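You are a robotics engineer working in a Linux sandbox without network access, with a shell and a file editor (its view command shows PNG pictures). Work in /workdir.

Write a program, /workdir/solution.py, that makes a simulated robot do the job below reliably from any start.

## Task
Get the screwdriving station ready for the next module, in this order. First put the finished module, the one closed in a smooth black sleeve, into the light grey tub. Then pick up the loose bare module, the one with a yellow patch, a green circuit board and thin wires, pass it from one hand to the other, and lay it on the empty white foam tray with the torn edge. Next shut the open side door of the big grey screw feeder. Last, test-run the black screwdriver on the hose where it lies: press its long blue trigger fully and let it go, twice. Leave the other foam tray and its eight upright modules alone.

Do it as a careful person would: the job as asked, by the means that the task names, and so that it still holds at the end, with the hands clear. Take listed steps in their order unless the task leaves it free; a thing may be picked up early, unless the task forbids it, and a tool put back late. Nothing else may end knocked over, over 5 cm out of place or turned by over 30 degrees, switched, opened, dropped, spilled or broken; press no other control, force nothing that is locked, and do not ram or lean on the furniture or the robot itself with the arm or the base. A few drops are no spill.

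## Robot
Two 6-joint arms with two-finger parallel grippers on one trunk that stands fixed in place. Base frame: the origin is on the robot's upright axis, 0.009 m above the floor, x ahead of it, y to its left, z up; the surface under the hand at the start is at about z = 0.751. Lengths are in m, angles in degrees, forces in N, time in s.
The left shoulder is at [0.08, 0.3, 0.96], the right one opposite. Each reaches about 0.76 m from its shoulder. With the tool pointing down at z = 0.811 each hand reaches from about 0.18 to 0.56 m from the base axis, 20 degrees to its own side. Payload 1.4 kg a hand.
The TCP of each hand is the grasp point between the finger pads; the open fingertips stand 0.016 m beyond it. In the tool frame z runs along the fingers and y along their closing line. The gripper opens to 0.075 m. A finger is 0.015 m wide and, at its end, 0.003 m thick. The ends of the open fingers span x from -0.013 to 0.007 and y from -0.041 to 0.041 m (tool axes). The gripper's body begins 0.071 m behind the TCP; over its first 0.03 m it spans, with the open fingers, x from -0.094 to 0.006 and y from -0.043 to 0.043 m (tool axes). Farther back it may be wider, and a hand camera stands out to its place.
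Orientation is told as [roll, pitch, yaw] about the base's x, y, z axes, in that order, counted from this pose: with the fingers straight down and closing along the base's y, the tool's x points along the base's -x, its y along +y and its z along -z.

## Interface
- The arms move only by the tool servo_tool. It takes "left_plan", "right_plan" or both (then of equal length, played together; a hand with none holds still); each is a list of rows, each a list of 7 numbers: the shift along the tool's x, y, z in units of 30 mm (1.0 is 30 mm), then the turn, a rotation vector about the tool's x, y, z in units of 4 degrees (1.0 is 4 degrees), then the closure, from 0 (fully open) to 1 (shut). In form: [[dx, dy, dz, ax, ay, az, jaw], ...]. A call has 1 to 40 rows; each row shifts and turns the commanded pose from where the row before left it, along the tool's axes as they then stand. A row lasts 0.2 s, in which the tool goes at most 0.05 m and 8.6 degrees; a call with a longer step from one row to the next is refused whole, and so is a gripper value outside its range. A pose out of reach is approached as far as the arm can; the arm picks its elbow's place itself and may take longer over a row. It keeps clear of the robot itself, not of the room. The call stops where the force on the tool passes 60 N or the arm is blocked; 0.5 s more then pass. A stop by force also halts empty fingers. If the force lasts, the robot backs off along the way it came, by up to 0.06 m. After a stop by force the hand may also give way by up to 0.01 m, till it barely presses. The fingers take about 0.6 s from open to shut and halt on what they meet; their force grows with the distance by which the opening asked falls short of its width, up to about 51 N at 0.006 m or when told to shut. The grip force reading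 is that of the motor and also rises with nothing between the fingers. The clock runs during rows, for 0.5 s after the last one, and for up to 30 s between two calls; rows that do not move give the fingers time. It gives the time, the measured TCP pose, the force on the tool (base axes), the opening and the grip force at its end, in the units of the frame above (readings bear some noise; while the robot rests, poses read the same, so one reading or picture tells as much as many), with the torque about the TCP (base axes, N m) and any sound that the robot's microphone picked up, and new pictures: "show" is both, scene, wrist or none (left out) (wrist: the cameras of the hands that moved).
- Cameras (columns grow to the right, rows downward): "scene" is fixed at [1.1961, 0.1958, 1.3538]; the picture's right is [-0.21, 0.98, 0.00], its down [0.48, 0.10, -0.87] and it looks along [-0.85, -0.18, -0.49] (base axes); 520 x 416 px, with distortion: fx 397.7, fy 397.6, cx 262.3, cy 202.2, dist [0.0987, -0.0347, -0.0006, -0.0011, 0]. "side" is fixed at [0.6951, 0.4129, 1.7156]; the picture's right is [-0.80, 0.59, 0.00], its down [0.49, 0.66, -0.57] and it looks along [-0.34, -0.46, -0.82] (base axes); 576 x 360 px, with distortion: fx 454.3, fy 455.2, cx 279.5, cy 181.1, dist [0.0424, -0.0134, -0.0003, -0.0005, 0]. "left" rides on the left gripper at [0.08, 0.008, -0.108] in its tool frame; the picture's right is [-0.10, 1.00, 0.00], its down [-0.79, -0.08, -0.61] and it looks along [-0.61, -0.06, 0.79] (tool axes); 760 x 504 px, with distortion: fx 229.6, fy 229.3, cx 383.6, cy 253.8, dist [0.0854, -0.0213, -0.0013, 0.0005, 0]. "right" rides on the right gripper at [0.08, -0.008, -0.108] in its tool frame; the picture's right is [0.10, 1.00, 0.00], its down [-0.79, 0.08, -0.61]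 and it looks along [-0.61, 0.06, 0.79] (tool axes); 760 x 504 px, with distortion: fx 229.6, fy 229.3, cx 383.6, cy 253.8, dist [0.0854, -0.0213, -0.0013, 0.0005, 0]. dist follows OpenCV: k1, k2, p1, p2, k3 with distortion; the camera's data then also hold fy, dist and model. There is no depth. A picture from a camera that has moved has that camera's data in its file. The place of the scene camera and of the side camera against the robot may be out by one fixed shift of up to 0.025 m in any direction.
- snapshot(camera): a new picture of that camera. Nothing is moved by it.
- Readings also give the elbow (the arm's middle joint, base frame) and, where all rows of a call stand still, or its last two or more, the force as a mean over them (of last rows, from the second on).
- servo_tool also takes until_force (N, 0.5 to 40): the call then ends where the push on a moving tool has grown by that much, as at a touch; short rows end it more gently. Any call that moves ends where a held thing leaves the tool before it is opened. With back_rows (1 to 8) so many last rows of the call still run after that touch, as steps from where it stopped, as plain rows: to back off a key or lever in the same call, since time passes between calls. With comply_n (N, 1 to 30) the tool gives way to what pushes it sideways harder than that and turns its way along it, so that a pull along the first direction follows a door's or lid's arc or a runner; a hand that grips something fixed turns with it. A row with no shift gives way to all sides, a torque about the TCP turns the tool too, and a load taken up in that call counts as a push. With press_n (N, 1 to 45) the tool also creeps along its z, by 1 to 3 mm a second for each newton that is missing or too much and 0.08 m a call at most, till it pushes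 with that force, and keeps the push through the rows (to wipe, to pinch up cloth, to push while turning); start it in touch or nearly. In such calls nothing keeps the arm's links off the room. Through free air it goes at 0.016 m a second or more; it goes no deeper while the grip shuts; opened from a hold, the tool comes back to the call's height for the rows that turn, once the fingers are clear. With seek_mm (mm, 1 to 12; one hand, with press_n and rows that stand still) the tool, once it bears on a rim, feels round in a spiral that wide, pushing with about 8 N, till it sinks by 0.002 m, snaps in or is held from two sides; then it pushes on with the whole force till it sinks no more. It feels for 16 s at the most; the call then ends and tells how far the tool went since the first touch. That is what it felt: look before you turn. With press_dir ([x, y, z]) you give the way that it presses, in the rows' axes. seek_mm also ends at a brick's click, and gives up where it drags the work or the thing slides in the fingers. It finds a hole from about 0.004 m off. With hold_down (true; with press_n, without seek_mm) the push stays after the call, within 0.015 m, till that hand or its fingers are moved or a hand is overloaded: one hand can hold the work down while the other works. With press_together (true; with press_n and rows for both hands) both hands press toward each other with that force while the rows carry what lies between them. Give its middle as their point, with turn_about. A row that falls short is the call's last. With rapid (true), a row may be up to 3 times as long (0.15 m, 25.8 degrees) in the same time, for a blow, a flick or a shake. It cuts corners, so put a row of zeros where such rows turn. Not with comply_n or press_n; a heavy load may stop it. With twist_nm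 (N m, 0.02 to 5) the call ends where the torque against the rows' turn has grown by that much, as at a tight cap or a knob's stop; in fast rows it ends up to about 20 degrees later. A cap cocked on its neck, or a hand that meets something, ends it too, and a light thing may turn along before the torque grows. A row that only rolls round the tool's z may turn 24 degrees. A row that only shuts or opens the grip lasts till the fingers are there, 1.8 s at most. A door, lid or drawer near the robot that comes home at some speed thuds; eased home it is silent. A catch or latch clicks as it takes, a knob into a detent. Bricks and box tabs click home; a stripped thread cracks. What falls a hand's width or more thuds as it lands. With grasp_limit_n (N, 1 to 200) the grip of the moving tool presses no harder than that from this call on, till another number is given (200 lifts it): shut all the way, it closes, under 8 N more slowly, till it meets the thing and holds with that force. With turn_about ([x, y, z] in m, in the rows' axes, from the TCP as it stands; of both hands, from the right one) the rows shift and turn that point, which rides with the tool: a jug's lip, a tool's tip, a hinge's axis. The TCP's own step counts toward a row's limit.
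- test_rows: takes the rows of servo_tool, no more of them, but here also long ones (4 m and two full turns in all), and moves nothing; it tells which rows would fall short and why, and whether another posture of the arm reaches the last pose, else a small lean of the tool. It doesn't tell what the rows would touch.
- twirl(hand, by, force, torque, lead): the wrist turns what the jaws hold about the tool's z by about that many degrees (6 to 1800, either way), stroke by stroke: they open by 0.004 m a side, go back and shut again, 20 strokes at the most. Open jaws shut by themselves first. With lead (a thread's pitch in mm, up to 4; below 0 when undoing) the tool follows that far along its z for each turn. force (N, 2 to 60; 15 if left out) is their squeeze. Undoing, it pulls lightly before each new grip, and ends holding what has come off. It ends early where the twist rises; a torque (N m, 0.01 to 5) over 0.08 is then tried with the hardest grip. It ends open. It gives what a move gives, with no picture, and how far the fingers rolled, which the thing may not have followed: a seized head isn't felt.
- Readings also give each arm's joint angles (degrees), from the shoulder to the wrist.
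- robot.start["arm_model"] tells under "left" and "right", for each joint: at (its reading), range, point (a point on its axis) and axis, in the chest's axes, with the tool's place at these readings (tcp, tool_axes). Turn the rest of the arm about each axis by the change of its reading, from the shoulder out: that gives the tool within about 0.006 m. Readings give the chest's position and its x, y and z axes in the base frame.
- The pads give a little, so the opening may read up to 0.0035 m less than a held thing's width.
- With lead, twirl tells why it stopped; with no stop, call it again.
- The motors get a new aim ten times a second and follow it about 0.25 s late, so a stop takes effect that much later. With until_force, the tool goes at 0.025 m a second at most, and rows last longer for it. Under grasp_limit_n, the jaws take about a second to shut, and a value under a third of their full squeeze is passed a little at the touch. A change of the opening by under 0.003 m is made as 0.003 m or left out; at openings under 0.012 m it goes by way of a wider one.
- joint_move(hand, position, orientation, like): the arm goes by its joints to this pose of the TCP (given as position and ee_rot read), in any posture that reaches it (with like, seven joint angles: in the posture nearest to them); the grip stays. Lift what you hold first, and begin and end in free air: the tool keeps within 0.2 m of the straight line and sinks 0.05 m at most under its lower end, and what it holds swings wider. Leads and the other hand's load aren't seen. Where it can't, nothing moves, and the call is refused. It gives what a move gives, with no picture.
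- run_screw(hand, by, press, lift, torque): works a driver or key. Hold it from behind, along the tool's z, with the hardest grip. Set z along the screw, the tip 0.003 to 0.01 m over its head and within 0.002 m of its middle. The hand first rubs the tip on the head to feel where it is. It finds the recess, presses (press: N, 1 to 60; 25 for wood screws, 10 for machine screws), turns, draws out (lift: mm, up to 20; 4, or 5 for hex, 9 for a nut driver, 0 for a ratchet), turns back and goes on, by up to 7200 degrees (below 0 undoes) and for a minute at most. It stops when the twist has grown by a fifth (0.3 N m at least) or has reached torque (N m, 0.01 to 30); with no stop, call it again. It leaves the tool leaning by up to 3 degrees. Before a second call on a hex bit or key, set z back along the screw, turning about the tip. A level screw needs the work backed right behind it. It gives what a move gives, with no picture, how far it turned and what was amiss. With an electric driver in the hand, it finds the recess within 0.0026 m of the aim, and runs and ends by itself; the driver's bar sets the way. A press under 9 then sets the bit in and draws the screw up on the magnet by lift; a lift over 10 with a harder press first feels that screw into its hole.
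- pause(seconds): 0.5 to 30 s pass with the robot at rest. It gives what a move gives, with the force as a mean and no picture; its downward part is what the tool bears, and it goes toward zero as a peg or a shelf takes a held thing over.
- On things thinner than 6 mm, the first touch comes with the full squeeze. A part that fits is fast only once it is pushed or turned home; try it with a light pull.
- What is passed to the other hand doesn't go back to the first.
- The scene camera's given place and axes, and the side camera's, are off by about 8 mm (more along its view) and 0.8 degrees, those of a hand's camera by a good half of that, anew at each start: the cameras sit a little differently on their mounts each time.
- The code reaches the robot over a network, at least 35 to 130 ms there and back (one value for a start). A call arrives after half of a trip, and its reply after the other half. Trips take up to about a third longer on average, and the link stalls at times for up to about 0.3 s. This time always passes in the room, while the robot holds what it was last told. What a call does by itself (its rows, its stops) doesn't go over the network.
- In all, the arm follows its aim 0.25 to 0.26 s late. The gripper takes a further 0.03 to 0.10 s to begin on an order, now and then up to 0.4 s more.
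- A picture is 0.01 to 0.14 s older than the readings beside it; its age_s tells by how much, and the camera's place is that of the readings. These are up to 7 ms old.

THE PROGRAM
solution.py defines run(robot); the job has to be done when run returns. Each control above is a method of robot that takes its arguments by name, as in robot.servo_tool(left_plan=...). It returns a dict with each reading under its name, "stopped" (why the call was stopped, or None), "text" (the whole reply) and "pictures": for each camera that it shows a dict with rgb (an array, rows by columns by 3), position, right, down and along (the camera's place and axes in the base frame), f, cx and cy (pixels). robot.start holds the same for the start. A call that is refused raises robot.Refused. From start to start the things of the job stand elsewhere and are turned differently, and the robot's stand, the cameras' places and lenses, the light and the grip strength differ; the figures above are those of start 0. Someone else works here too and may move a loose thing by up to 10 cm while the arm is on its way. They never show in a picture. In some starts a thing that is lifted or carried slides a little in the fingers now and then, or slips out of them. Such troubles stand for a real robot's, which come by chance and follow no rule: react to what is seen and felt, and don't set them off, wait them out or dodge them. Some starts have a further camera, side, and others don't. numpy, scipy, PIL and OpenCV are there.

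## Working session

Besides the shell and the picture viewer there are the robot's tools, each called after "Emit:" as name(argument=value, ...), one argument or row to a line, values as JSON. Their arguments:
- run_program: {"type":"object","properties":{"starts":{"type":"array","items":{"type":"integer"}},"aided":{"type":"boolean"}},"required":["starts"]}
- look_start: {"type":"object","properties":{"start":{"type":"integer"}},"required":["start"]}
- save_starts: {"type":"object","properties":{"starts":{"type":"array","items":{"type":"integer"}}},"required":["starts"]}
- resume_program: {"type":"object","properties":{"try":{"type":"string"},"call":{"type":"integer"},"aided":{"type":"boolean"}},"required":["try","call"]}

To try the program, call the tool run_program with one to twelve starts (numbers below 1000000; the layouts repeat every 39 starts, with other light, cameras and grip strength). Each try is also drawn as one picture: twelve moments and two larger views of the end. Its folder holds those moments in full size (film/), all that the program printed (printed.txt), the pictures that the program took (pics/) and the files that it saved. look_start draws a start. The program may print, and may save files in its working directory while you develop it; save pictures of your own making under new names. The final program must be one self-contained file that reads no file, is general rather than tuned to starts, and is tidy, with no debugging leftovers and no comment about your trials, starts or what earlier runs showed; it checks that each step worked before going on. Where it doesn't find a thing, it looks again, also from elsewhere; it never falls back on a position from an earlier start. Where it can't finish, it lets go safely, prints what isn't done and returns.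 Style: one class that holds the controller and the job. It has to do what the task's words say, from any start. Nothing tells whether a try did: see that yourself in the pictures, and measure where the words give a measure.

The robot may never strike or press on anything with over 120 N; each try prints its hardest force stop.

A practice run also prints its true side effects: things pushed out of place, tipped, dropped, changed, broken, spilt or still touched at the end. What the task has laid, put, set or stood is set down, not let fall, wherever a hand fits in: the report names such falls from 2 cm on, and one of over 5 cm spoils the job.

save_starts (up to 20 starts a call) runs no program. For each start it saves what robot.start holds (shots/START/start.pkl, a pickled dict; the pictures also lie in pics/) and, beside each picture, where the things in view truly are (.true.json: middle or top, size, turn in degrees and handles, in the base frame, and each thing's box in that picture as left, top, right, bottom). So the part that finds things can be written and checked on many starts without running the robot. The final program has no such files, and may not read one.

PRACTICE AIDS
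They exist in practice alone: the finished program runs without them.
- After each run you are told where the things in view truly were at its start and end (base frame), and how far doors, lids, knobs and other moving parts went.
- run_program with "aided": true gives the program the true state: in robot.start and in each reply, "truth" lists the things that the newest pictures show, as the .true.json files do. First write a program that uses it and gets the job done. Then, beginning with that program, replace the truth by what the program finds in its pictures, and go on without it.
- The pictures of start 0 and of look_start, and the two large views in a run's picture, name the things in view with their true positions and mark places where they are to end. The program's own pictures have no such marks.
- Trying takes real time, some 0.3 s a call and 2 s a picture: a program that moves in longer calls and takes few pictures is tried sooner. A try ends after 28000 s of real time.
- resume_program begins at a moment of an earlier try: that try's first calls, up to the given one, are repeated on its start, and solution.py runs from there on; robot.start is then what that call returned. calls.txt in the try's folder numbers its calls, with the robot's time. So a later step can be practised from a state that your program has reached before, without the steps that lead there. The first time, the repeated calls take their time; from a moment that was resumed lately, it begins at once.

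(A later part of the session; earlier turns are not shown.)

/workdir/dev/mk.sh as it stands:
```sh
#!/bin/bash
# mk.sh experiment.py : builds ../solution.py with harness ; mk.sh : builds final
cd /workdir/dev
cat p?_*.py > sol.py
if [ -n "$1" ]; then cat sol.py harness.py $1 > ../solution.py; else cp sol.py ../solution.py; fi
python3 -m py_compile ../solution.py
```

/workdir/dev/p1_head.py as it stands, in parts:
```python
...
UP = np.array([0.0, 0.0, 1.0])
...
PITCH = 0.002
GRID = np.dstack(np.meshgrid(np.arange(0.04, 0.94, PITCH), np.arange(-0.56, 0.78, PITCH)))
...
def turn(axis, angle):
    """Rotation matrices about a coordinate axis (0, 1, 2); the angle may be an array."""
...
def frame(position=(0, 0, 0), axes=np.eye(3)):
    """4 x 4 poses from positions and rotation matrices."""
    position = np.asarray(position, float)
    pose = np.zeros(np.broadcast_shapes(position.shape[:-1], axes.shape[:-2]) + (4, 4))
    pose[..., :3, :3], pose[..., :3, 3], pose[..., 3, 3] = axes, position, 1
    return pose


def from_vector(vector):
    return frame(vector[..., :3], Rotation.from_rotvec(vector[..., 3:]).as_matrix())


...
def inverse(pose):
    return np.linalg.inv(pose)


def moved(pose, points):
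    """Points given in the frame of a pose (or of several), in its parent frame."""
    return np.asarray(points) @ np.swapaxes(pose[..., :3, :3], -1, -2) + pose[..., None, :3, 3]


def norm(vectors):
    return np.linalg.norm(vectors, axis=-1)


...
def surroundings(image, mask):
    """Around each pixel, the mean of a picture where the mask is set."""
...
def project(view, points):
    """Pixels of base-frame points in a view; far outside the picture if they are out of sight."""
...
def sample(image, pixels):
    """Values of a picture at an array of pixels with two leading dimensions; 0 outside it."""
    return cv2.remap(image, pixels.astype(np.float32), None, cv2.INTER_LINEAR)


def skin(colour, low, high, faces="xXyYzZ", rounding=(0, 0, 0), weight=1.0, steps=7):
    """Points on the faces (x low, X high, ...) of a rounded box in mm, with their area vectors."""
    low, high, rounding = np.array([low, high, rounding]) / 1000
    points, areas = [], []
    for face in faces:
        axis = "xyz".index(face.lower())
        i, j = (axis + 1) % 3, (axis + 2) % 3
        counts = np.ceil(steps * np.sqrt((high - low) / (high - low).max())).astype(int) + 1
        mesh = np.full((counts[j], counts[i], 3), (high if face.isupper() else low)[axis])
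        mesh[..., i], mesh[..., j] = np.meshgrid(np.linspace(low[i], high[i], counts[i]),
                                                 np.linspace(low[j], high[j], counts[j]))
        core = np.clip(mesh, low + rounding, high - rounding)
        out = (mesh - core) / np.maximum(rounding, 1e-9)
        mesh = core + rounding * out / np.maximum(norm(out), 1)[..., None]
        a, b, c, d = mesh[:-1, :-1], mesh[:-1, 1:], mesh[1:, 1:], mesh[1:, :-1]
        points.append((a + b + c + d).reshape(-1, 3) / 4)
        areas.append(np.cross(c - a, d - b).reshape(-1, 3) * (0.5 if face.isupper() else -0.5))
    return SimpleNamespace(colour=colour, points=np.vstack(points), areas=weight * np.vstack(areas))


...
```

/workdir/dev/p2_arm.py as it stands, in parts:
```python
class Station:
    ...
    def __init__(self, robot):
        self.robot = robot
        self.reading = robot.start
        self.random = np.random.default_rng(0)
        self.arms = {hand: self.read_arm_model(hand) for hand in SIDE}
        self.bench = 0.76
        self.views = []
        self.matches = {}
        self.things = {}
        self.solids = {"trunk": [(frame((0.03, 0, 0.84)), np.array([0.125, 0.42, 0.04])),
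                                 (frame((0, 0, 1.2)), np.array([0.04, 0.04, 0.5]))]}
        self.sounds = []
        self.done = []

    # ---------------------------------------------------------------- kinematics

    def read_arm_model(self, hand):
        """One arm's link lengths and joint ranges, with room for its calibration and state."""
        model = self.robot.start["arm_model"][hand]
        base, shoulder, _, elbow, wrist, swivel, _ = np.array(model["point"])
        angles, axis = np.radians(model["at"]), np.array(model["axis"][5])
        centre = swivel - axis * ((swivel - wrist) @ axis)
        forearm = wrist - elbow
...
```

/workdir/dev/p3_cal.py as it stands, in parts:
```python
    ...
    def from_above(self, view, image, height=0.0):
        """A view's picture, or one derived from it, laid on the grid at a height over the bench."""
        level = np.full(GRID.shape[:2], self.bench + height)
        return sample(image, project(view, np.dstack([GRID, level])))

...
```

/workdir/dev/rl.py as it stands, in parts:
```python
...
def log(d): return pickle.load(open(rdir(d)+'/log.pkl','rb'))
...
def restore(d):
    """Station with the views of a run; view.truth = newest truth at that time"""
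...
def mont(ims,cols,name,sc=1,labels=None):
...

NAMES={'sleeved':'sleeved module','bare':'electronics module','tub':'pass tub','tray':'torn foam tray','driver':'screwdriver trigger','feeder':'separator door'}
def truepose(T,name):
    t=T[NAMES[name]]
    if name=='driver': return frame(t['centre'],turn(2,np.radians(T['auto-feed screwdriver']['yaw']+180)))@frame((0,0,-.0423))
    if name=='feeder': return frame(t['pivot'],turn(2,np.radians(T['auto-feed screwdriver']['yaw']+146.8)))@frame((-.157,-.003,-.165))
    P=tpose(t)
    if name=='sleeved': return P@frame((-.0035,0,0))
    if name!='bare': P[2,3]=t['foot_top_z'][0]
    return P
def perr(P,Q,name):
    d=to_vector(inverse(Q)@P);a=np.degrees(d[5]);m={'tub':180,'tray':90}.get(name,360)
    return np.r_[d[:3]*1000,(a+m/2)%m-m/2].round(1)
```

```bash
cd /workdir/dev && python3 - <<'E'
s=open('p1_head.py').read()
a=s.index('def skin(')
s=s[:a]+'''def block(low, high, pose=np.eye(4)):
    """A box between two corners (mm) in the frame of a pose, as its own pose and half its size."""
    low, high = np.array([low, high]) / 1000
    return pose @ frame((low + high) / 2), (high - low) / 2


def skin(colour, low, high, faces, rounding=(0, 0, 0), weight=1.0, steps=7, least=-1.0):
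    """Points on faces (x low, X high, ...) of a rounded box in mm, with their area vectors.

    A thing only counts as found where the evidence of this part's colour is over least.
    """
    low, high, rounding = np.array([low, high, rounding]) / 1000
    counts = np.ceil(steps * np.sqrt((high - low) / (high - low).max())).astype(int) + 1
    points, areas = [], []
    for face in faces:
        axis = "xyz".index(face.lower())
        i, j = (axis + 1) % 3, (axis + 2) % 3
        mesh = np.full((counts[j], counts[i], 3), (high if face.isupper() else low)[axis])
        mesh[..., i], mesh[..., j] = np.meshgrid(np.linspace(low[i], high[i], counts[i]),
                                                 np.linspace(low[j], high[j], counts[j]))
        core = np.clip(mesh, low + rounding, high - rounding)
        out = (mesh - core) / np.maximum(rounding, 1e-9)
        mesh = core + rounding * out / np.maximum(norm(out), 1)[..., None]
        a, b, c, d = mesh[:-1, :-1], mesh[:-1, 1:], mesh[1:, 1:], mesh[1:, :-1]
        points.append((a + b + c + d).reshape(-1, 3) / 4)
        areas.append(np.cross(c - a, d - b).reshape(-1, 3) * (0.5 if face.isupper() else -0.5))
    return SimpleNamespace(colour=colour, points=np.vstack(points),
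                           areas=weight * np.vstack(areas), least=least)


def mat_around(pose, level, radius, slope):
    """A ring of bare mat around a thing, in its frame. The points face outward by the slope,
    so that those behind the thing don't count."""
    outward = turn(2, np.linspace(0, 2 * np.pi, 60, endpoint=False))[:, :, 0]
    points = moved(inverse(pose), np.r_[pose[:2, 3], level] + radius * outward)
    return SimpleNamespace(colour="mat", points=points, areas=(UP + slope * outward) @ pose[:3, :3])


# The things, each in its own frame and in mm: how it looks, the boxes that it fills, the mark by
# which it is first spotted (colour, place, radius) and the ring of mat around it (radius, slope).
# A module's origin is its middle, with the grey cap toward -x. The feeder's is the foot of the
# front corner beside the door, and the screwdriver's lies under the trigger, nose toward +x.
SHAPES = {
    "sleeved module": SimpleNamespace(
        parts=[skin("dark", (-15.5, -15.5, -7.5), (19, 15.5, 7.5), "XyYzZ", (0, 7, 7), least=0.25),
               skin("light", (-19, -16.7, -8.5), (-15.5, 16.7, 8.5), "xyYzZ", (0, 8, 8), 1.5)],
        boxes=[((-19, -16.5, -8.3), (19, 16.5, 8.3))],
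        mark=("solid", (0, 0, 4), 18), ring=(34, 1.2)),
    "bare module": SimpleNamespace(
        parts=[skin("cream", (-22.5, -11.5, 7.5), (-14.5, 13, 7.5), "Z", weight=2.5, least=0.1),
               skin("light", (-31, -16, -8.7), (-27.5, 17.5, 8.7), "xyYzZ", (0, 8, 8)),
               skin("dark", (-27.5, -14.5, -7.5), (-12, 16.5, 7.5), "XYz", (0, 3, 3)),
               skin("dark", (-27.5, -13, 7.5), (-23, 15, 7.5), "Z")],
        boxes=[((-31, -17, -8.7), (-10, 17.5, 8.7)), ((-10, -17, -7.5), (20, -13, 7))],
        mark=("solid", (-21, 0, 4), 14), ring=(44, 0.8)),
    "tub": SimpleNamespace(
        parts=[skin("light", (-63, -46, 35), (63, 46, 35), "Z", (20, 20, 0), steps=18, least=0.6),
               skin("light", (-60, -43, 0), (60, 43, 35), "xXyY", (18, 18, 0), 0.5)],
        boxes=[((-66, -48, 0), (66, -37, 37)), ((-66, 37, 0), (66, 48, 37)),
               ((-66, -48, 0), (-52, 48, 37)), ((52, -48, 0), (66, 48, 37))],
        mark=("light", (0, 0, 30), 55), ring=(72, 2.5)),
    "tray": SimpleNamespace(
        parts=[skin("light", (-66, -69, 0), (66, 69, 14), "xXyYZ", steps=14, least=0.6)],
        boxes=[((-70, -70, 0), (70, 70, 14))],
        mark=("light", (0, 0, 14), 70), ring=(100, 0.7)),
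    "screwdriver": SimpleNamespace(
        parts=[skin("blue", (-32.5, -6, 44), (32.5, 6, 44), "Z", weight=8, steps=18, least=0.2),
               skin("dark", (-80, -18, 3), (66, 18, 39), "yY", (0, 18, 18), least=0.1),
               skin("dark", (90, -16, 5), (140, 16, 37), "yYZ", (0, 16, 16), 0.5),
               skin("light", (-90, -23, 0), (-83, 23, 38), "xZ", weight=0.5),
               skin("light", (-66, -4, 41), (-54, 4, 41), "Z", weight=3, steps=4),
               skin("light", (70, -12, 40), (87, 30, 40), "Z")],
        boxes=[((-95, -26, 0), (40, 30, 44)), ((20, -24, 0), (208, 56, 46)),
               ((-20, -45, 0), (30, -25, 72)), ((30, -58, 0), (190, -25, 92))],
        mark=("blue", (0, 0, 44), 20), ring=None),
    "feeder": SimpleNamespace(
        parts=[skin("yellow", (0, -117, 113), (0, -32, 163), "x", weight=3, steps=12, least=0.3),
               skin("navy", (174, 0, 238), (305, 0, 288), "Y", weight=2, steps=14),
               skin("solid", (0, -236, 0), (325, 0, 60), "xY", steps=16, least=0.3)],
        boxes=[((-5, -241, 0), (350, 3, 305)), ((10, -230, 300), (350, -30, 335))],
        mark=("yellow", (0, -75, 138), 35), ring=None),
}
MODULES = ("sleeved module", "bare module")

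# The feeder's door: its hinge on the feeder, and its leaf and knob about that hinge.
HINGE = frame((0.157, 0.003, 0))
DOOR_BOXES = [((-124, -5, 164), (3, -2, 262)), ((-116, -2, 218), (-100, 13, 234))]
KNOB = skin("black", (-116, 3, 218), (-100, 13, 234), "xXYzZ", (8, 3, 8))

# Where the fingers may close on a module: point (mm), closing axis, width (mm) and reluctance.
GRIPS = {"sleeved module": [((1, 0, 0), 1, 31, 0.0), ((0, -4, 0), 0, 38, 0.8)],
         "bare module": [((-20, 0, 0), 1, 33, 0.0), ((-21, 2, 0), 0, 20, 0.3)]}
'''
open('p1_head.py','w').write(s)
E
cat > p4_see.py <<'E'

    # ---------------------------------------------------------------- finding things

    def colour_cast(self, hand):
        """What grey looks like to a hand's camera."""
        pixels = np.vstack([view.rgb[::8, ::8][view.free[::8, ::8] > view.mat[::8, ::8]]
                            for view in self.views if view.hand == hand]).astype(np.float32)
        pixels = pixels[(pixels.min(1) > 30) & (pixels.max(1) < 245)]
        return np.median(pixels / pixels.mean(1, keepdims=True), 0)

    def evidence(self, view):
        """For each colour, a picture of how much the view speaks for it, from -100 to 100."""
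        if view.evidence is None:
            rgb = cv2.GaussianBlur(view.rgb.astype(np.float32), (0, 0), 0.7)
            burnt_out = (rgb.min(2, keepdims=True) / 255) ** 8
            red, green, blue = cv2.split(rgb / self.colour_cast(view.hand) ** (1 - burnt_out) + 6)
            shade, greenness = np.log(red + green + blue), np.log(green / red)
            mat = ((greenness > 0.1) & (green > 0.95 * blue) & (view.free > 0)).astype(np.float32)
            bright = np.clip((shade - surroundings(shade, mat)) / 0.5, -1, 1)
            coolness, warmth = np.log(blue / green), np.log(np.minimum(red, green) / blue)
            solid = 2 - 4.4 * greenness / np.maximum(surroundings(greenness, mat), 0.1)
            solid = np.clip(np.maximum(solid, 20 * coolness), -1, 1)
            gloom = surroundings(shade, view.free.astype(np.float32)) - shade
            colours = {
                "solid": solid, "mat": -solid, "light": 0.6 * solid + 0.4 * bright,
                "dark": 0.7 * solid - 0.3 * bright, "black": (gloom - 0.4) / 0.2,
                "cream": np.min([(warmth - 0.07) / 0.07, solid, 2 * bright + 0.5], 0),
                "yellow": np.minimum((warmth - 0.5) / 0.3, solid),
                "blue": np.minimum(np.log(blue / red) / 0.15 - 2, 15 * coolness),
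                "navy": np.minimum(np.log(blue / red) / 0.1 - 1.8, 15 * coolness)}
            view.evidence = {colour: (100 * np.clip(value, -1, 1) * view.free).astype(np.int8)
                             for colour, value in colours.items()}
        return view.evidence

    def overhead(self, views, colour, height):
        """The views' joint evidence of a colour at a height over the bench, on the grid."""
        total, weights = 0, 0.02
        for view in views:
            both = np.dstack([self.evidence(view)[colour] / 100, view.free]).astype(np.float32)
            value, seen = cv2.split(self.from_above(view, both, height))
            rise = abs(view.pose[2, 3] - self.bench - height) + 0.05
            steep = rise / np.hypot(rise, norm(GRID - view.pose[:2, 3]))
            total, weights = total + steep * value, weights + steep * seen
        return total / weights

    @staticmethod
    def best_views(views, points, count=6):
        """Those of the views that show the points best."""
        worth = np.array([sample(view.free, project(view, points)[None]).mean() ** 2
                          / norm(points.mean(0) - view.pose[:3, 3]) for view in views])
        return [views[k] for k in np.argsort(-worth)[:count] if worth[k] > 0.1]

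    def agreement(self, parts, views, poses):
        """For each pose and part: the evidence summed over what the views show of it, and that
        area. A nearer view counts for more."""
        found, shown = np.zeros((2, len(poses), len(parts)))
        for number, part in enumerate(parts):
            points = moved(poses, part.points)
            areas = part.areas @ np.swapaxes(poses[:, :3, :3], 1, 2)
            for view in views:
                sight = view.pose[:3, 3] - points
                weight = np.maximum((areas * sight).sum(2), 0) / norm(sight) ** 3
                weight *= norm(view.pose[:3, 3] - points.mean((0, 1)))
                pixels = project(view, points)
                values = sample(self.evidence(view)[part.colour].astype(np.int16), pixels)
                found[:, number] += (weight * values).sum(1) / 100
                shown[:, number] += (weight * sample(view.free, pixels)).sum(1)
        return found, shown + 1e-9

    def likeness(self, part, views, pose):
        """How well the views show a part's colour where a pose puts it, from -1 to 1."""
        return np.divide(*self.agreement([part], views, pose[None])).item()

    def fit(self, parts, views, seeds, spread, rounds=12):
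        """The pose near one of the seeds at which the parts agree best with the views, and how
        well. The spread gives the likely shifts along and turns about the base's axes."""
        origins, steps = np.arange(len(seeds)), np.zeros((len(seeds), 6))
        for size in np.geomspace(1, 0.03, rounds):
            picks = np.arange(max(100, 2 * len(origins))) % len(origins)
            nudges = self.random.normal(0, size, (len(picks), 6)) * np.sign(spread)
            nudges[:len(origins)] = 0
            origins, steps = origins[picks], steps[picks] + nudges
            change, poses = from_vector(steps * spread), seeds[origins]
            poses = frame(poses[:, :3, 3] + change[:, :3, 3], (change @ poses)[:, :3, :3])
            found, shown = self.agreement(parts, views, poses)
            score = found.sum(1) / shown.sum(1).max()
            best = np.argsort(0.003 * (steps ** 2).sum(1) - score)[:12]
            origins, steps = origins[best], steps[best]
        return poses[best[0]], score[best[0]]

    def note(self, name, pose):
        """Remembers where a thing is, and that the arms must keep clear of it."""
        self.things[name] = pose
        self.solids[name] = [block(*box, pose) for box in SHAPES[name].boxes]

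    def resting_poses(self, name, spot, face):
        """Poses, at all yaws, of a thing that lies on a face with its mark over a spot."""
        poses = frame(axes=turn(2, np.arange(0, 2 * np.pi, np.pi / 16)) @ face)
        marks = moved(poses, np.array([SHAPES[name].mark[1]]) / 1000)[:, 0]
        poses[:, :2, 3] = spot - marks[:, :2]
        poses[:, 2, 3] = self.bench - moved(poses, corners(name))[..., 2].min(1)
        return poses

    def find(self, name, tumbled=False):
        """Searches the pictures taken since a thing last moved. Tells whether it is there."""
        shape, views = SHAPES[name], self.views[self.moved_at[name]:]
        colour, mark, radius = shape.mark
        if not views:
            return False
        height = mark[2] / 1000 - corners(name)[:, 2].min()
        level, size = self.overhead(views, colour, height), radius / 1000
        response = (cv2.GaussianBlur(level, (0, 0), 0.5 * size / PITCH)
                    - cv2.GaussianBlur(level, (0, 0), 1.5 * size / PITCH))
        if name in self.things:
            response -= 3 * np.maximum(norm(GRID - self.things[name][:2, 3]) - 0.13, 0)
        peaks = np.argwhere(response == cv2.dilate(response, np.ones((21, 21))))
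        peaks = tuple(peaks[np.argsort(-response[tuple(peaks.T)])[:5]].T)
        faces = [np.eye(3)]
        if tumbled:
            faces += [*turn(0, np.radians([90, 180, 270])), turn(1, -np.pi / 2)]
        best = 0.9
        for (spot, strength), face in product(zip(GRID[peaks], response[peaks]), faces):
            if strength + 1 < best:
                break
            seeds = self.resting_poses(name, spot, face)
            near = self.best_views(views, moved(seeds[0], shape.parts[0].points))
            pose, score = self.fit(shape.parts, near, seeds, (size / 3, size / 3, 0, 0, 0, 0.12))
            fits = face[2, 2] < 0.5 or all(self.likeness(part, near, pose) >= part.least
                                           for part in shape.parts)
            alone = 1
            if shape.ring:
                ring = mat_around(pose, self.bench, shape.ring[0] / 1000, shape.ring[1])
                alone = self.likeness(ring, near, pose)
            merit = strength + score + alone - 1
            self.trace("cand", name, spot, round(strength, 2), round(score, 2), round(alone, 2), fits)
            if fits and merit > best:
                best = merit
                self.note(name, pose)
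        return best > 0.9

    def map_clutter(self):
        """Maps all else on the bench: thin things like the hose are low, the others tall."""
        taken = (self.overhead(self.views, "solid", 0.011) > 0.55).astype(np.uint8)
        _, lumps = cv2.connectedComponents(cv2.morphologyEx(taken, cv2.MORPH_OPEN, np.ones((13, 13))))
        known = np.zeros_like(taken)
        for name, pose in self.things.items():
            outline = (moved(pose, corners(name))[:, :2] - GRID[0, 0]) / PITCH
            cv2.fillConvexPoly(known, cv2.convexHull(outline.astype(np.int32)), 1)
        tall = (lumps > 0) & ~np.isin(lumps, lumps[known > 0])
        low = cv2.erode(taken, np.ones((2, 2))) > cv2.dilate(known, np.ones((21, 21)))
        self.clutter = [(cv2.distanceTransform(np.uint8(~cells), cv2.DIST_L2, 5) * PITCH, height)
                        for cells, height in ((low, 0.016), (tall, 0.12))]
E
python3 - <<'E'
s=open('p1_head.py').read()
s+='''

def corners(name):
    """The corners of a thing's boxes in its own frame."""
    return np.array([corner for box in SHAPES[name].boxes for corner in product(*zip(*box))]) / 1000
'''
open('p1_head.py','w').write(s)
s=open('p2_arm.py').read()
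s=s.replace('''        self.things = {}
''','''        self.things = {}
        self.moved_at = dict.fromkeys(SHAPES, 0)
        self.clutter = []
''')
s=s.replace('''    # ---------------------------------------------------------------- kinematics''','''    def trace(self, *words): pass

    # ---------------------------------------------------------------- kinematics''')
open('p2_arm.py','w').write(s)
s=open('rl.py').read()
s=s.replace("{'sleeved':","{'sleeved module':").replace("'bare':","'bare module':").replace("'driver':'","'screwdriver':'").replace("=='driver'","=='screwdriver'").replace("=='sleeved'","=='sleeved module'")
open('rl.py','w').write(s)
E
./mk.sh; cat > t1.py <<'E'
from rl import *
import time
np.set_printoptions(precision=2);ims=[]
for d in sys.argv[1:]:
    st=restore(d);st.views=V=st.views[:14];T={**st.truth,**V[-1].truth};print(d);st.things={}
    for name in SHAPES:
        C=[];st.trace=lambda *a:C.append('%.2f %.2f %.2f%s'%(*a[3:6],'' if a[6] else 'x'))
        t=time.time();ok=st.find(name)
        print('  ',name[:7],ok and perr(st.things[name],truepose(T,name),name),' | '.join(C),'%.1fs'%(time.time()-t))
    st.map_clutter();ims.append(np.uint8(np.dstack([st.clutter[0][0]==0,st.clutter[1][0]==0,st.overhead(V,'solid',.011)>.55])*255)[::-1])
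mont(ims,5,'o',.7)
E
python3 t1.py 007_start11 008_start0 008_start2 008_start22 008_start31
```

```text
007_start11
   sleeved [-0.5 -5.7 -0.2 -1.2] 1.27 0.72 0.95 | 1.25 0.34 0.99x 1.1s
   bare mo [-4.3 -6.3  0.2 -1.2] 1.21 0.84 0.99 | 1.12 -0.06 0.84x 0.7s
   tub [ 4.2 -2.8  0.5  0.9] 0.99 0.83 1.00 | 0.85 0.82 0.98 0.9s
   tray [ 0.2 -4.2  0.5 -2. ] 0.89 0.54 0.99x | 0.87 0.92 0.99 1.0s
   screwdr [-9.9  5.3 -0.2 -1. ] 0.98 0.88 1.00 0.7s
   feeder [-0.3 -8.9  0.5 -0.7] 1.00 0.80 1.00 0.7s
008_start0
   sleeved [-6.8 -0.2  3.  -1.2] 1.21 0.72 0.92 | 1.15 0.24 0.93 | 1.09 0.24 1.00x | 0.88 0.66 0.43 1.3s
   bare mo [ 6.7  0.9  3.4 -0.5] 1.20 0.80 0.88 | 1.07 0.35 0.97 | 1.06 -0.19 0.48x | 0.91 -0.22 0.96x 0.9s
   tub [-5.9  1.8  2.7 -1. ] 1.01 0.92 0.81 | 0.88 0.93 0.78 0.9s
   tray [ 0.2 10.7  2.7 -0.9] 0.95 0.59 0.92 | 0.89 0.93 0.99 1.0s
   screwdr [-1.1  8.5  3.  -1.6] 0.87 0.83 1.00 0.7s
   feeder [ 0.3 -4.3  2.7  0. ] 1.04 0.78 1.00 0.6s
008_start2
   sleeved [ 3.3 -4.2 -1.7 -2. ] 1.26 0.66 0.97 | 1.14 0.22 0.85 | 1.06 0.32 1.00x 1.3s
   bare mo [-4.3 -0.7 -1.3 -0.6] 1.19 0.78 0.95 | 1.11 -0.01 0.96x | 1.03 0.34 1.00 0.8s
   tub [-203.5  -83.9   -2.   -51.7] 0.94 0.92 0.85 | 0.94 0.94 0.83 | 0.72 0.95 0.32 | 0.71 0.98 0.62 1.3s
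   tray [ 1.3  3.2 -2.  -0. ] 0.97 0.88 0.92 | 0.90 0.96 0.25 | 0.81 0.54 0.93x 1.2s
   screwdr [-3.6  3.4 -1.7 -0. ] 1.00 0.83 1.00 0.7s
   feeder [-483.3 -257.6   -2.   175.3] 0.63 0.00 1.00x | 0.54 0.62 1.00 | 0.46 0.00 1.00x | 0.44 0.67 1.00x | 0.44 0.00 1.00x 0.7s
008_start22
   sleeved [0.8 1.  0.6 0.1] 1.25 0.73 0.88 | 1.17 0.16 0.84x | 1.06 0.19 1.00x | 1.00 0.75 0.52 1.4s
   bare mo [-0.7 -2.   1.   1.4] 1.22 0.58 0.96 | 1.09 -0.15 0.92x | 1.02 0.36 1.00 | 0.90 -0.25 0.86x | 0.90 -0.17 0.92x 1.0s
   tub [-2.1  0.1  1.3 -1.4] 1.00 0.98 0.95 0.7s
   tray [-288.   -46.7    1.3   35.3] 1.01 0.79 0.99 | 0.85 0.94 0.94 1.1s
   screwdr [ 2.  -0.3  0.6 -0.3] 0.77 0.82 1.00 0.7s
   feeder [2.2 0.1 1.3 2. ] 1.16 0.87 1.00 0.6s
008_start31
   sleeved [-1.1  1.   1.  -0.2] 1.25 0.73 0.83 | 1.14 0.16 0.96x 1.2s
   bare mo [-0.1  0.2  0.4 -1.2] 1.19 0.81 0.98 | 1.10 -0.16 0.80x 0.8s
   tub [-92.6 253.    0.7  83.6] 0.90 0.84 0.96 | 0.82 0.78 0.93 0.9s
   tray [-4.   6.8  0.7 -0.2] 0.95 0.91 1.00 0.7s
   screwdr [ 0.3  4.2  1.  -0.1] 0.89 0.88 1.00 0.7s
   feeder [ 9.9 -0.4  0.7 -0.2] 1.12 0.88 1.00 0.6s
```

View /workdir/v/o.png

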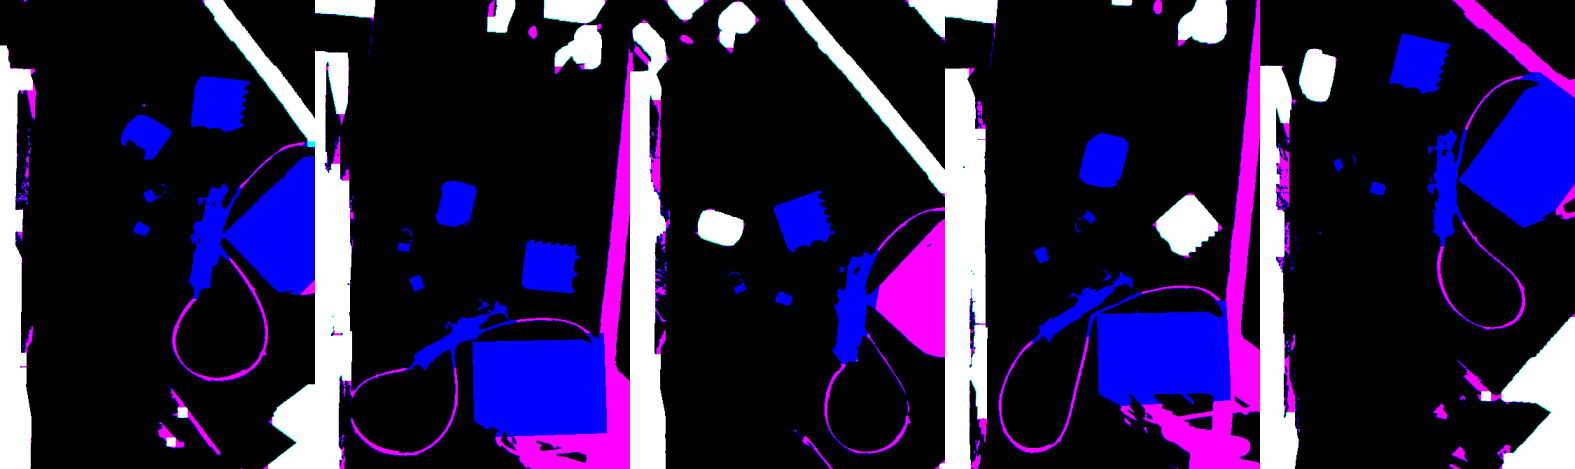

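```bash
cd /workdir/dev; ls; cat p1_head.py
```

```text
004_start0.pkl
004_start10.pkl
004_start20.pkl
004_start8.pkl
an1.py
an2.py
an3.py
an4.py
an5.py
base.py
e1.py
e2.py
e3.py
ev.py
fake.py
harness.py
lg.py
m1.py
m2.py
mk.sh
p1_head.py
p2_arm.py
p3_cal.py
p4_see.py
rl.py
slam0.py
sol.py
t1.py
tips.py
x1.py
x2.py
"""Gets the screwdriving station ready for the next module.

The arms first calibrate themselves: the hand cameras' pictures are matched on the mottled bench
mat, which gives the joints' true offsets, the cameras' mounts and the bench's height. Things are
then found by fitting simple shapes to the pictures, and every move is checked against them.
Lengths are in m and angles in radians unless a name or comment says degrees.
"""
from itertools import product
from types import SimpleNamespace

import cv2
import numpy as np
from scipy.spatial.transform import Rotation

SIDE = {"left": 1, "right": -1}
OTHER = {"left": "right", "right": "left"}
FINGERS_DOWN = np.diag([-1.0, 1.0, -1.0])
UP = np.array([0.0, 0.0, 1.0])
FULL_OPENING = 0.075
JOINT_FRICTION = np.radians([0.25, 0.5, 0.38, 0.22, 0.3, 0.25])
BACKLASH = np.radians([0.12, 0.04, 0.02, 0, 0.07, 0.04])

# The bench is mapped on a grid of this pitch.
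PITCH = 0.002
GRID = np.dstack(np.meshgrid(np.arange(0.04, 0.94, PITCH), np.arange(-0.56, 0.78, PITCH)))

# One finger's outline near its tip as its own camera sees it (tool frame, y from the pad).
FINGER_OUTLINE = np.array([[6.5, 9.3, -14.4], [6.5, 6.2, -0.5], [6.5, 2.8, 15.6], [6.2, 0, 15.4],
                           [-3.7, 0, 15.6], [-21.8, 0, -6.3]]) / 1000
FINGERTIP = np.array([0.0065, 0.0015, 0.016])


def turn(axis, angle):
    """Rotation matrices about a coordinate axis (0, 1, 2); the angle may be an array."""
    angle = np.asarray(angle, float)
    i, j = (axis + 1) % 3, (axis + 2) % 3
    matrix = np.zeros(angle.shape + (3, 3))
    matrix[..., axis, axis] = 1
    matrix[..., i, i] = matrix[..., j, j] = np.cos(angle)
    matrix[..., j, i] = np.sin(angle)
    matrix[..., i, j] = -np.sin(angle)
    return matrix


def frame(position=(0, 0, 0), axes=np.eye(3)):
    """4 x 4 poses from positions and rotation matrices."""
    position = np.asarray(position, float)
    pose = np.zeros(np.broadcast_shapes(position.shape[:-1], axes.shape[:-2]) + (4, 4))
    pose[..., :3, :3], pose[..., :3, 3], pose[..., 3, 3] = axes, position, 1
    return pose


def from_vector(vector):
    return frame(vector[..., :3], Rotation.from_rotvec(vector[..., 3:]).as_matrix())


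def to_vector(pose):
    angles = Rotation.from_matrix(pose[..., :3, :3]).as_rotvec()
    return np.concatenate([pose[..., :3, 3], angles], -1)


def inverse(pose):
    return np.linalg.inv(pose)


def moved(pose, points):
    """Points given in the frame of a pose (or of several), in its parent frame."""
    return np.asarray(points) @ np.swapaxes(pose[..., :3, :3], -1, -2) + pose[..., None, :3, 3]


def norm(vectors):
    return np.linalg.norm(vectors, axis=-1)


def bearing(vector):
    return np.arctan2(vector[..., 1], vector[..., 0])


def aim(heading, tilt, roll=0.0):
    """Tool axes with the fingers tilted from straight down toward a heading."""
    return turn(2, heading) @ turn(1, -np.asarray(tilt)) @ turn(2, roll) @ FINGERS_DOWN


def combinations(*ranges):
    """All combinations of the ranges' values, one array for each range."""
    return [values.ravel() for values in np.meshgrid(*ranges, indexing="ij")]


def masked_blur(image, mask, sigma):
    blurred = cv2.GaussianBlur(image * mask, (0, 0), sigma)
    return blurred / (cv2.GaussianBlur(mask, (0, 0), sigma) + 1e-4)


def surroundings(image, mask):
    """Around each pixel, the mean of a picture where the mask is set."""
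    value, weight = (cv2.resize(part, None, fx=0.125, fy=0.125, interpolation=cv2.INTER_AREA)
                     for part in (image * mask, mask))
    overall = (value.sum() + 0.4) / (weight.sum() + 1)
    value, weight = (cv2.GaussianBlur(part, (0, 0), 2.5) for part in (value, weight))
    return cv2.resize((value + 0.02 * overall) / (weight + 0.02), image.shape[::-1])


def peak(score):
    """A score picture's highest value and its place to a part of a pixel; None at the rim."""
    _, best, _, (u, v) = cv2.minMaxLoc(score)
    if not (0 < u < score.shape[1] - 1 and 0 < v < score.shape[0] - 1):
        return best, None
    before = np.array([score[v, u - 1], score[v - 1, u]])
    after = np.array([score[v, u + 1], score[v + 1, u]])
    return best, (u, v) + 0.5 * (before - after) / (before + after - 2 * best - 1e-9)


def project(view, points):
    """Pixels of base-frame points in a view; far outside the picture if they are out of sight."""
    local = (np.asarray(points) - view.pose[:3, 3]) @ view.pose[:3, :3]
    depth = np.maximum(local[..., 2], 1e-3)
    x, y = local[..., 0] / depth, local[..., 1] / depth
    k1, k2, p1, p2, k3 = view.dist
    r2 = np.minimum(x * x + y * y, 4.2)
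    gain, near = 1 + r2 * (k1 + r2 * (k2 + r2 * k3)), r2 < 4.2
    u = x * gain + near * (2 * p1 * x * y + p2 * (r2 + 2 * x * x))
    v = y * gain + near * (2 * p2 * x * y + p1 * (r2 + 2 * y * y))
    return np.clip(np.stack([u, v], -1) * view.focal + view.centre, -2e4, 2e4)


def rays(view, pixels):
    """Unit rays through pixels, in the camera's frame."""
    flat = (np.asarray(pixels, float).reshape(-1, 1, 2) - view.centre) / view.focal
    flat = cv2.undistortPointsIter(flat, np.eye(3), view.dist, None, None, (3, 30, 1e-7))[:, 0]
    ray = np.c_[flat, np.ones(len(flat))]
    return ray / norm(ray)[:, None]


def unproject(view, pixels, height):
    """Where the rays through pixels meet a level plane."""
    ray = rays(view, pixels) @ view.pose[:3, :3].T
    reach = (height - view.pose[2, 3]) / np.minimum(ray[:, 2:], -1e-3)
    return view.pose[:3, 3] + ray * reach


def sample(image, pixels):
    """Values of a picture at an array of pixels with two leading dimensions; 0 outside it."""
    return cv2.remap(image, pixels.astype(np.float32), None, cv2.INTER_LINEAR)


def block(low, high, pose=np.eye(4)):
    """A box between two corners (mm) in the frame of a pose, as its own pose and half its size."""
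    low, high = np.array([low, high]) / 1000
    return pose @ frame((low + high) / 2), (high - low) / 2


def skin(colour, low, high, faces, rounding=(0, 0, 0), weight=1.0, steps=7, least=-1.0):
    """Points on faces (x low, X high, ...) of a rounded box in mm, with their area vectors.

    A thing only counts as found where the evidence of this part's colour is over least.
    """
    low, high, rounding = np.array([low, high, rounding]) / 1000
    counts = np.ceil(steps * np.sqrt((high - low) / (high - low).max())).astype(int) + 1
    points, areas = [], []
    for face in faces:
        axis = "xyz".index(face.lower())
        i, j = (axis + 1) % 3, (axis + 2) % 3
        mesh = np.full((counts[j], counts[i], 3), (high if face.isupper() else low)[axis])
        mesh[..., i], mesh[..., j] = np.meshgrid(np.linspace(low[i], high[i], counts[i]),
                                                 np.linspace(low[j], high[j], counts[j]))
        core = np.clip(mesh, low + rounding, high - rounding)
        out = (mesh - core) / np.maximum(rounding, 1e-9)
        mesh = core + rounding * out / np.maximum(norm(out), 1)[..., None]
        a, b, c, d = mesh[:-1, :-1], mesh[:-1, 1:], mesh[1:, 1:], mesh[1:, :-1]
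        points.append((a + b + c + d).reshape(-1, 3) / 4)
        areas.append(np.cross(c - a, d - b).reshape(-1, 3) * (0.5 if face.isupper() else -0.5))
    return SimpleNamespace(colour=colour, points=np.vstack(points),
                           areas=weight * np.vstack(areas), least=least)


def mat_around(pose, level, radius, slope):
    """A ring of bare mat around a thing, in its frame. The points face outward by the slope,
    so that those behind the thing don't count."""
    outward = turn(2, np.linspace(0, 2 * np.pi, 60, endpoint=False))[:, :, 0]
    points = moved(inverse(pose), np.r_[pose[:2, 3], level] + radius * outward)
    return SimpleNamespace(colour="mat", points=points, areas=(UP + slope * outward) @ pose[:3, :3])


# The things, each in its own frame and in mm: how it looks, the boxes that it fills, the mark by
# which it is first spotted (colour, place, radius) and the ring of mat around it (radius, slope).
# A module's origin is its middle, with the grey cap toward -x. The feeder's is the foot of the
# front corner beside the door, and the screwdriver's lies under the trigger, nose toward +x.
SHAPES = {
    "sleeved module": SimpleNamespace(
        parts=[skin("dark", (-15.5, -15.5, -7.5), (19, 15.5, 7.5), "XyYzZ", (0, 7, 7), least=0.25),
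               skin("light", (-19, -16.7, -8.5), (-15.5, 16.7, 8.5), "xyYzZ", (0, 8, 8), 1.5)],
        boxes=[((-19, -16.5, -8.3), (19, 16.5, 8.3))],
        mark=("solid", (0, 0, 4), 18), ring=(34, 1.2)),
    "bare module": SimpleNamespace(
        parts=[skin("cream", (-22.5, -11.5, 7.5), (-14.5, 13, 7.5), "Z", weight=2.5, least=0.1),
               skin("light", (-31, -16, -8.7), (-27.5, 17.5, 8.7), "xyYzZ", (0, 8, 8)),
               skin("dark", (-27.5, -14.5, -7.5), (-12, 16.5, 7.5), "XYz", (0, 3, 3)),
               skin("dark", (-27.5, -13, 7.5), (-23, 15, 7.5), "Z")],
        boxes=[((-31, -17, -8.7), (-10, 17.5, 8.7)), ((-10, -17, -7.5), (20, -13, 7))],
        mark=("solid", (-21, 0, 4), 14), ring=(44, 0.8)),
    "tub": SimpleNamespace(
        parts=[skin("light", (-63, -46, 35), (63, 46, 35), "Z", (20, 20, 0), steps=18, least=0.6),
               skin("light", (-60, -43, 0), (60, 43, 35), "xXyY", (18, 18, 0), 0.5)],
        boxes=[((-66, -48, 0), (66, -37, 37)), ((-66, 37, 0), (66, 48, 37)),
               ((-66, -48, 0), (-52, 48, 37)), ((52, -48, 0), (66, 48, 37))],
        mark=("light", (0, 0, 30), 55), ring=(72, 2.5)),
    "tray": SimpleNamespace(
        parts=[skin("light", (-66, -69, 0), (66, 69, 14), "xXyYZ", steps=14, least=0.6)],
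        boxes=[((-70, -70, 0), (70, 70, 14))],
        mark=("light", (0, 0, 14), 70), ring=(100, 0.7)),
    "screwdriver": SimpleNamespace(
        parts=[skin("blue", (-32.5, -6, 44), (32.5, 6, 44), "Z", weight=8, steps=18, least=0.2),
               skin("dark", (-80, -18, 3), (66, 18, 39), "yY", (0, 18, 18), least=0.1),
               skin("dark", (90, -16, 5), (140, 16, 37), "yYZ", (0, 16, 16), 0.5),
               skin("light", (-90, -23, 0), (-83, 23, 38), "xZ", weight=0.5),
               skin("light", (-66, -4, 41), (-54, 4, 41), "Z", weight=3, steps=4),
               skin("light", (70, -12, 40), (87, 30, 40), "Z")],
        boxes=[((-95, -26, 0), (40, 30, 44)), ((20, -24, 0), (208, 56, 46)),
               ((-20, -45, 0), (30, -25, 72)), ((30, -58, 0), (190, -25, 92))],
        mark=("blue", (0, 0, 44), 20), ring=None),
    "feeder": SimpleNamespace(
        parts=[skin("yellow", (0, -117, 113), (0, -32, 163), "x", weight=3, steps=12, least=0.3),
               skin("navy", (174, 0, 238), (305, 0, 288), "Y", weight=2, steps=14),
               skin("solid", (0, -236, 0), (325, 0, 60), "xY", steps=16, least=0.3)],
        boxes=[((-5, -241, 0), (350, 3, 305)), ((10, -230, 300), (350, -30, 335))],
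        mark=("yellow", (0, -75, 138), 35), ring=None),
}
MODULES = ("sleeved module", "bare module")

# The feeder's door: its hinge on the feeder, and its leaf and knob about that hinge.
HINGE = frame((0.157, 0.003, 0))
DOOR_BOXES = [((-124, -5, 164), (3, -2, 262)), ((-116, -2, 218), (-100, 13, 234))]
KNOB = skin("black", (-116, 3, 218), (-100, 13, 234), "xXYzZ", (8, 3, 8))

# Where the fingers may close on a module: point (mm), closing axis, width (mm) and reluctance.
GRIPS = {"sleeved module": [((1, 0, 0), 1, 31, 0.0), ((0, -4, 0), 0, 38, 0.8)],
         "bare module": [((-20, 0, 0), 1, 33, 0.0), ((-21, 2, 0), 0, 20, 0.3)]}


def corners(name):
    """The corners of a thing's boxes in its own frame."""
    return np.array([corner for box in SHAPES[name].boxes for corner in product(*zip(*box))]) / 1000
```

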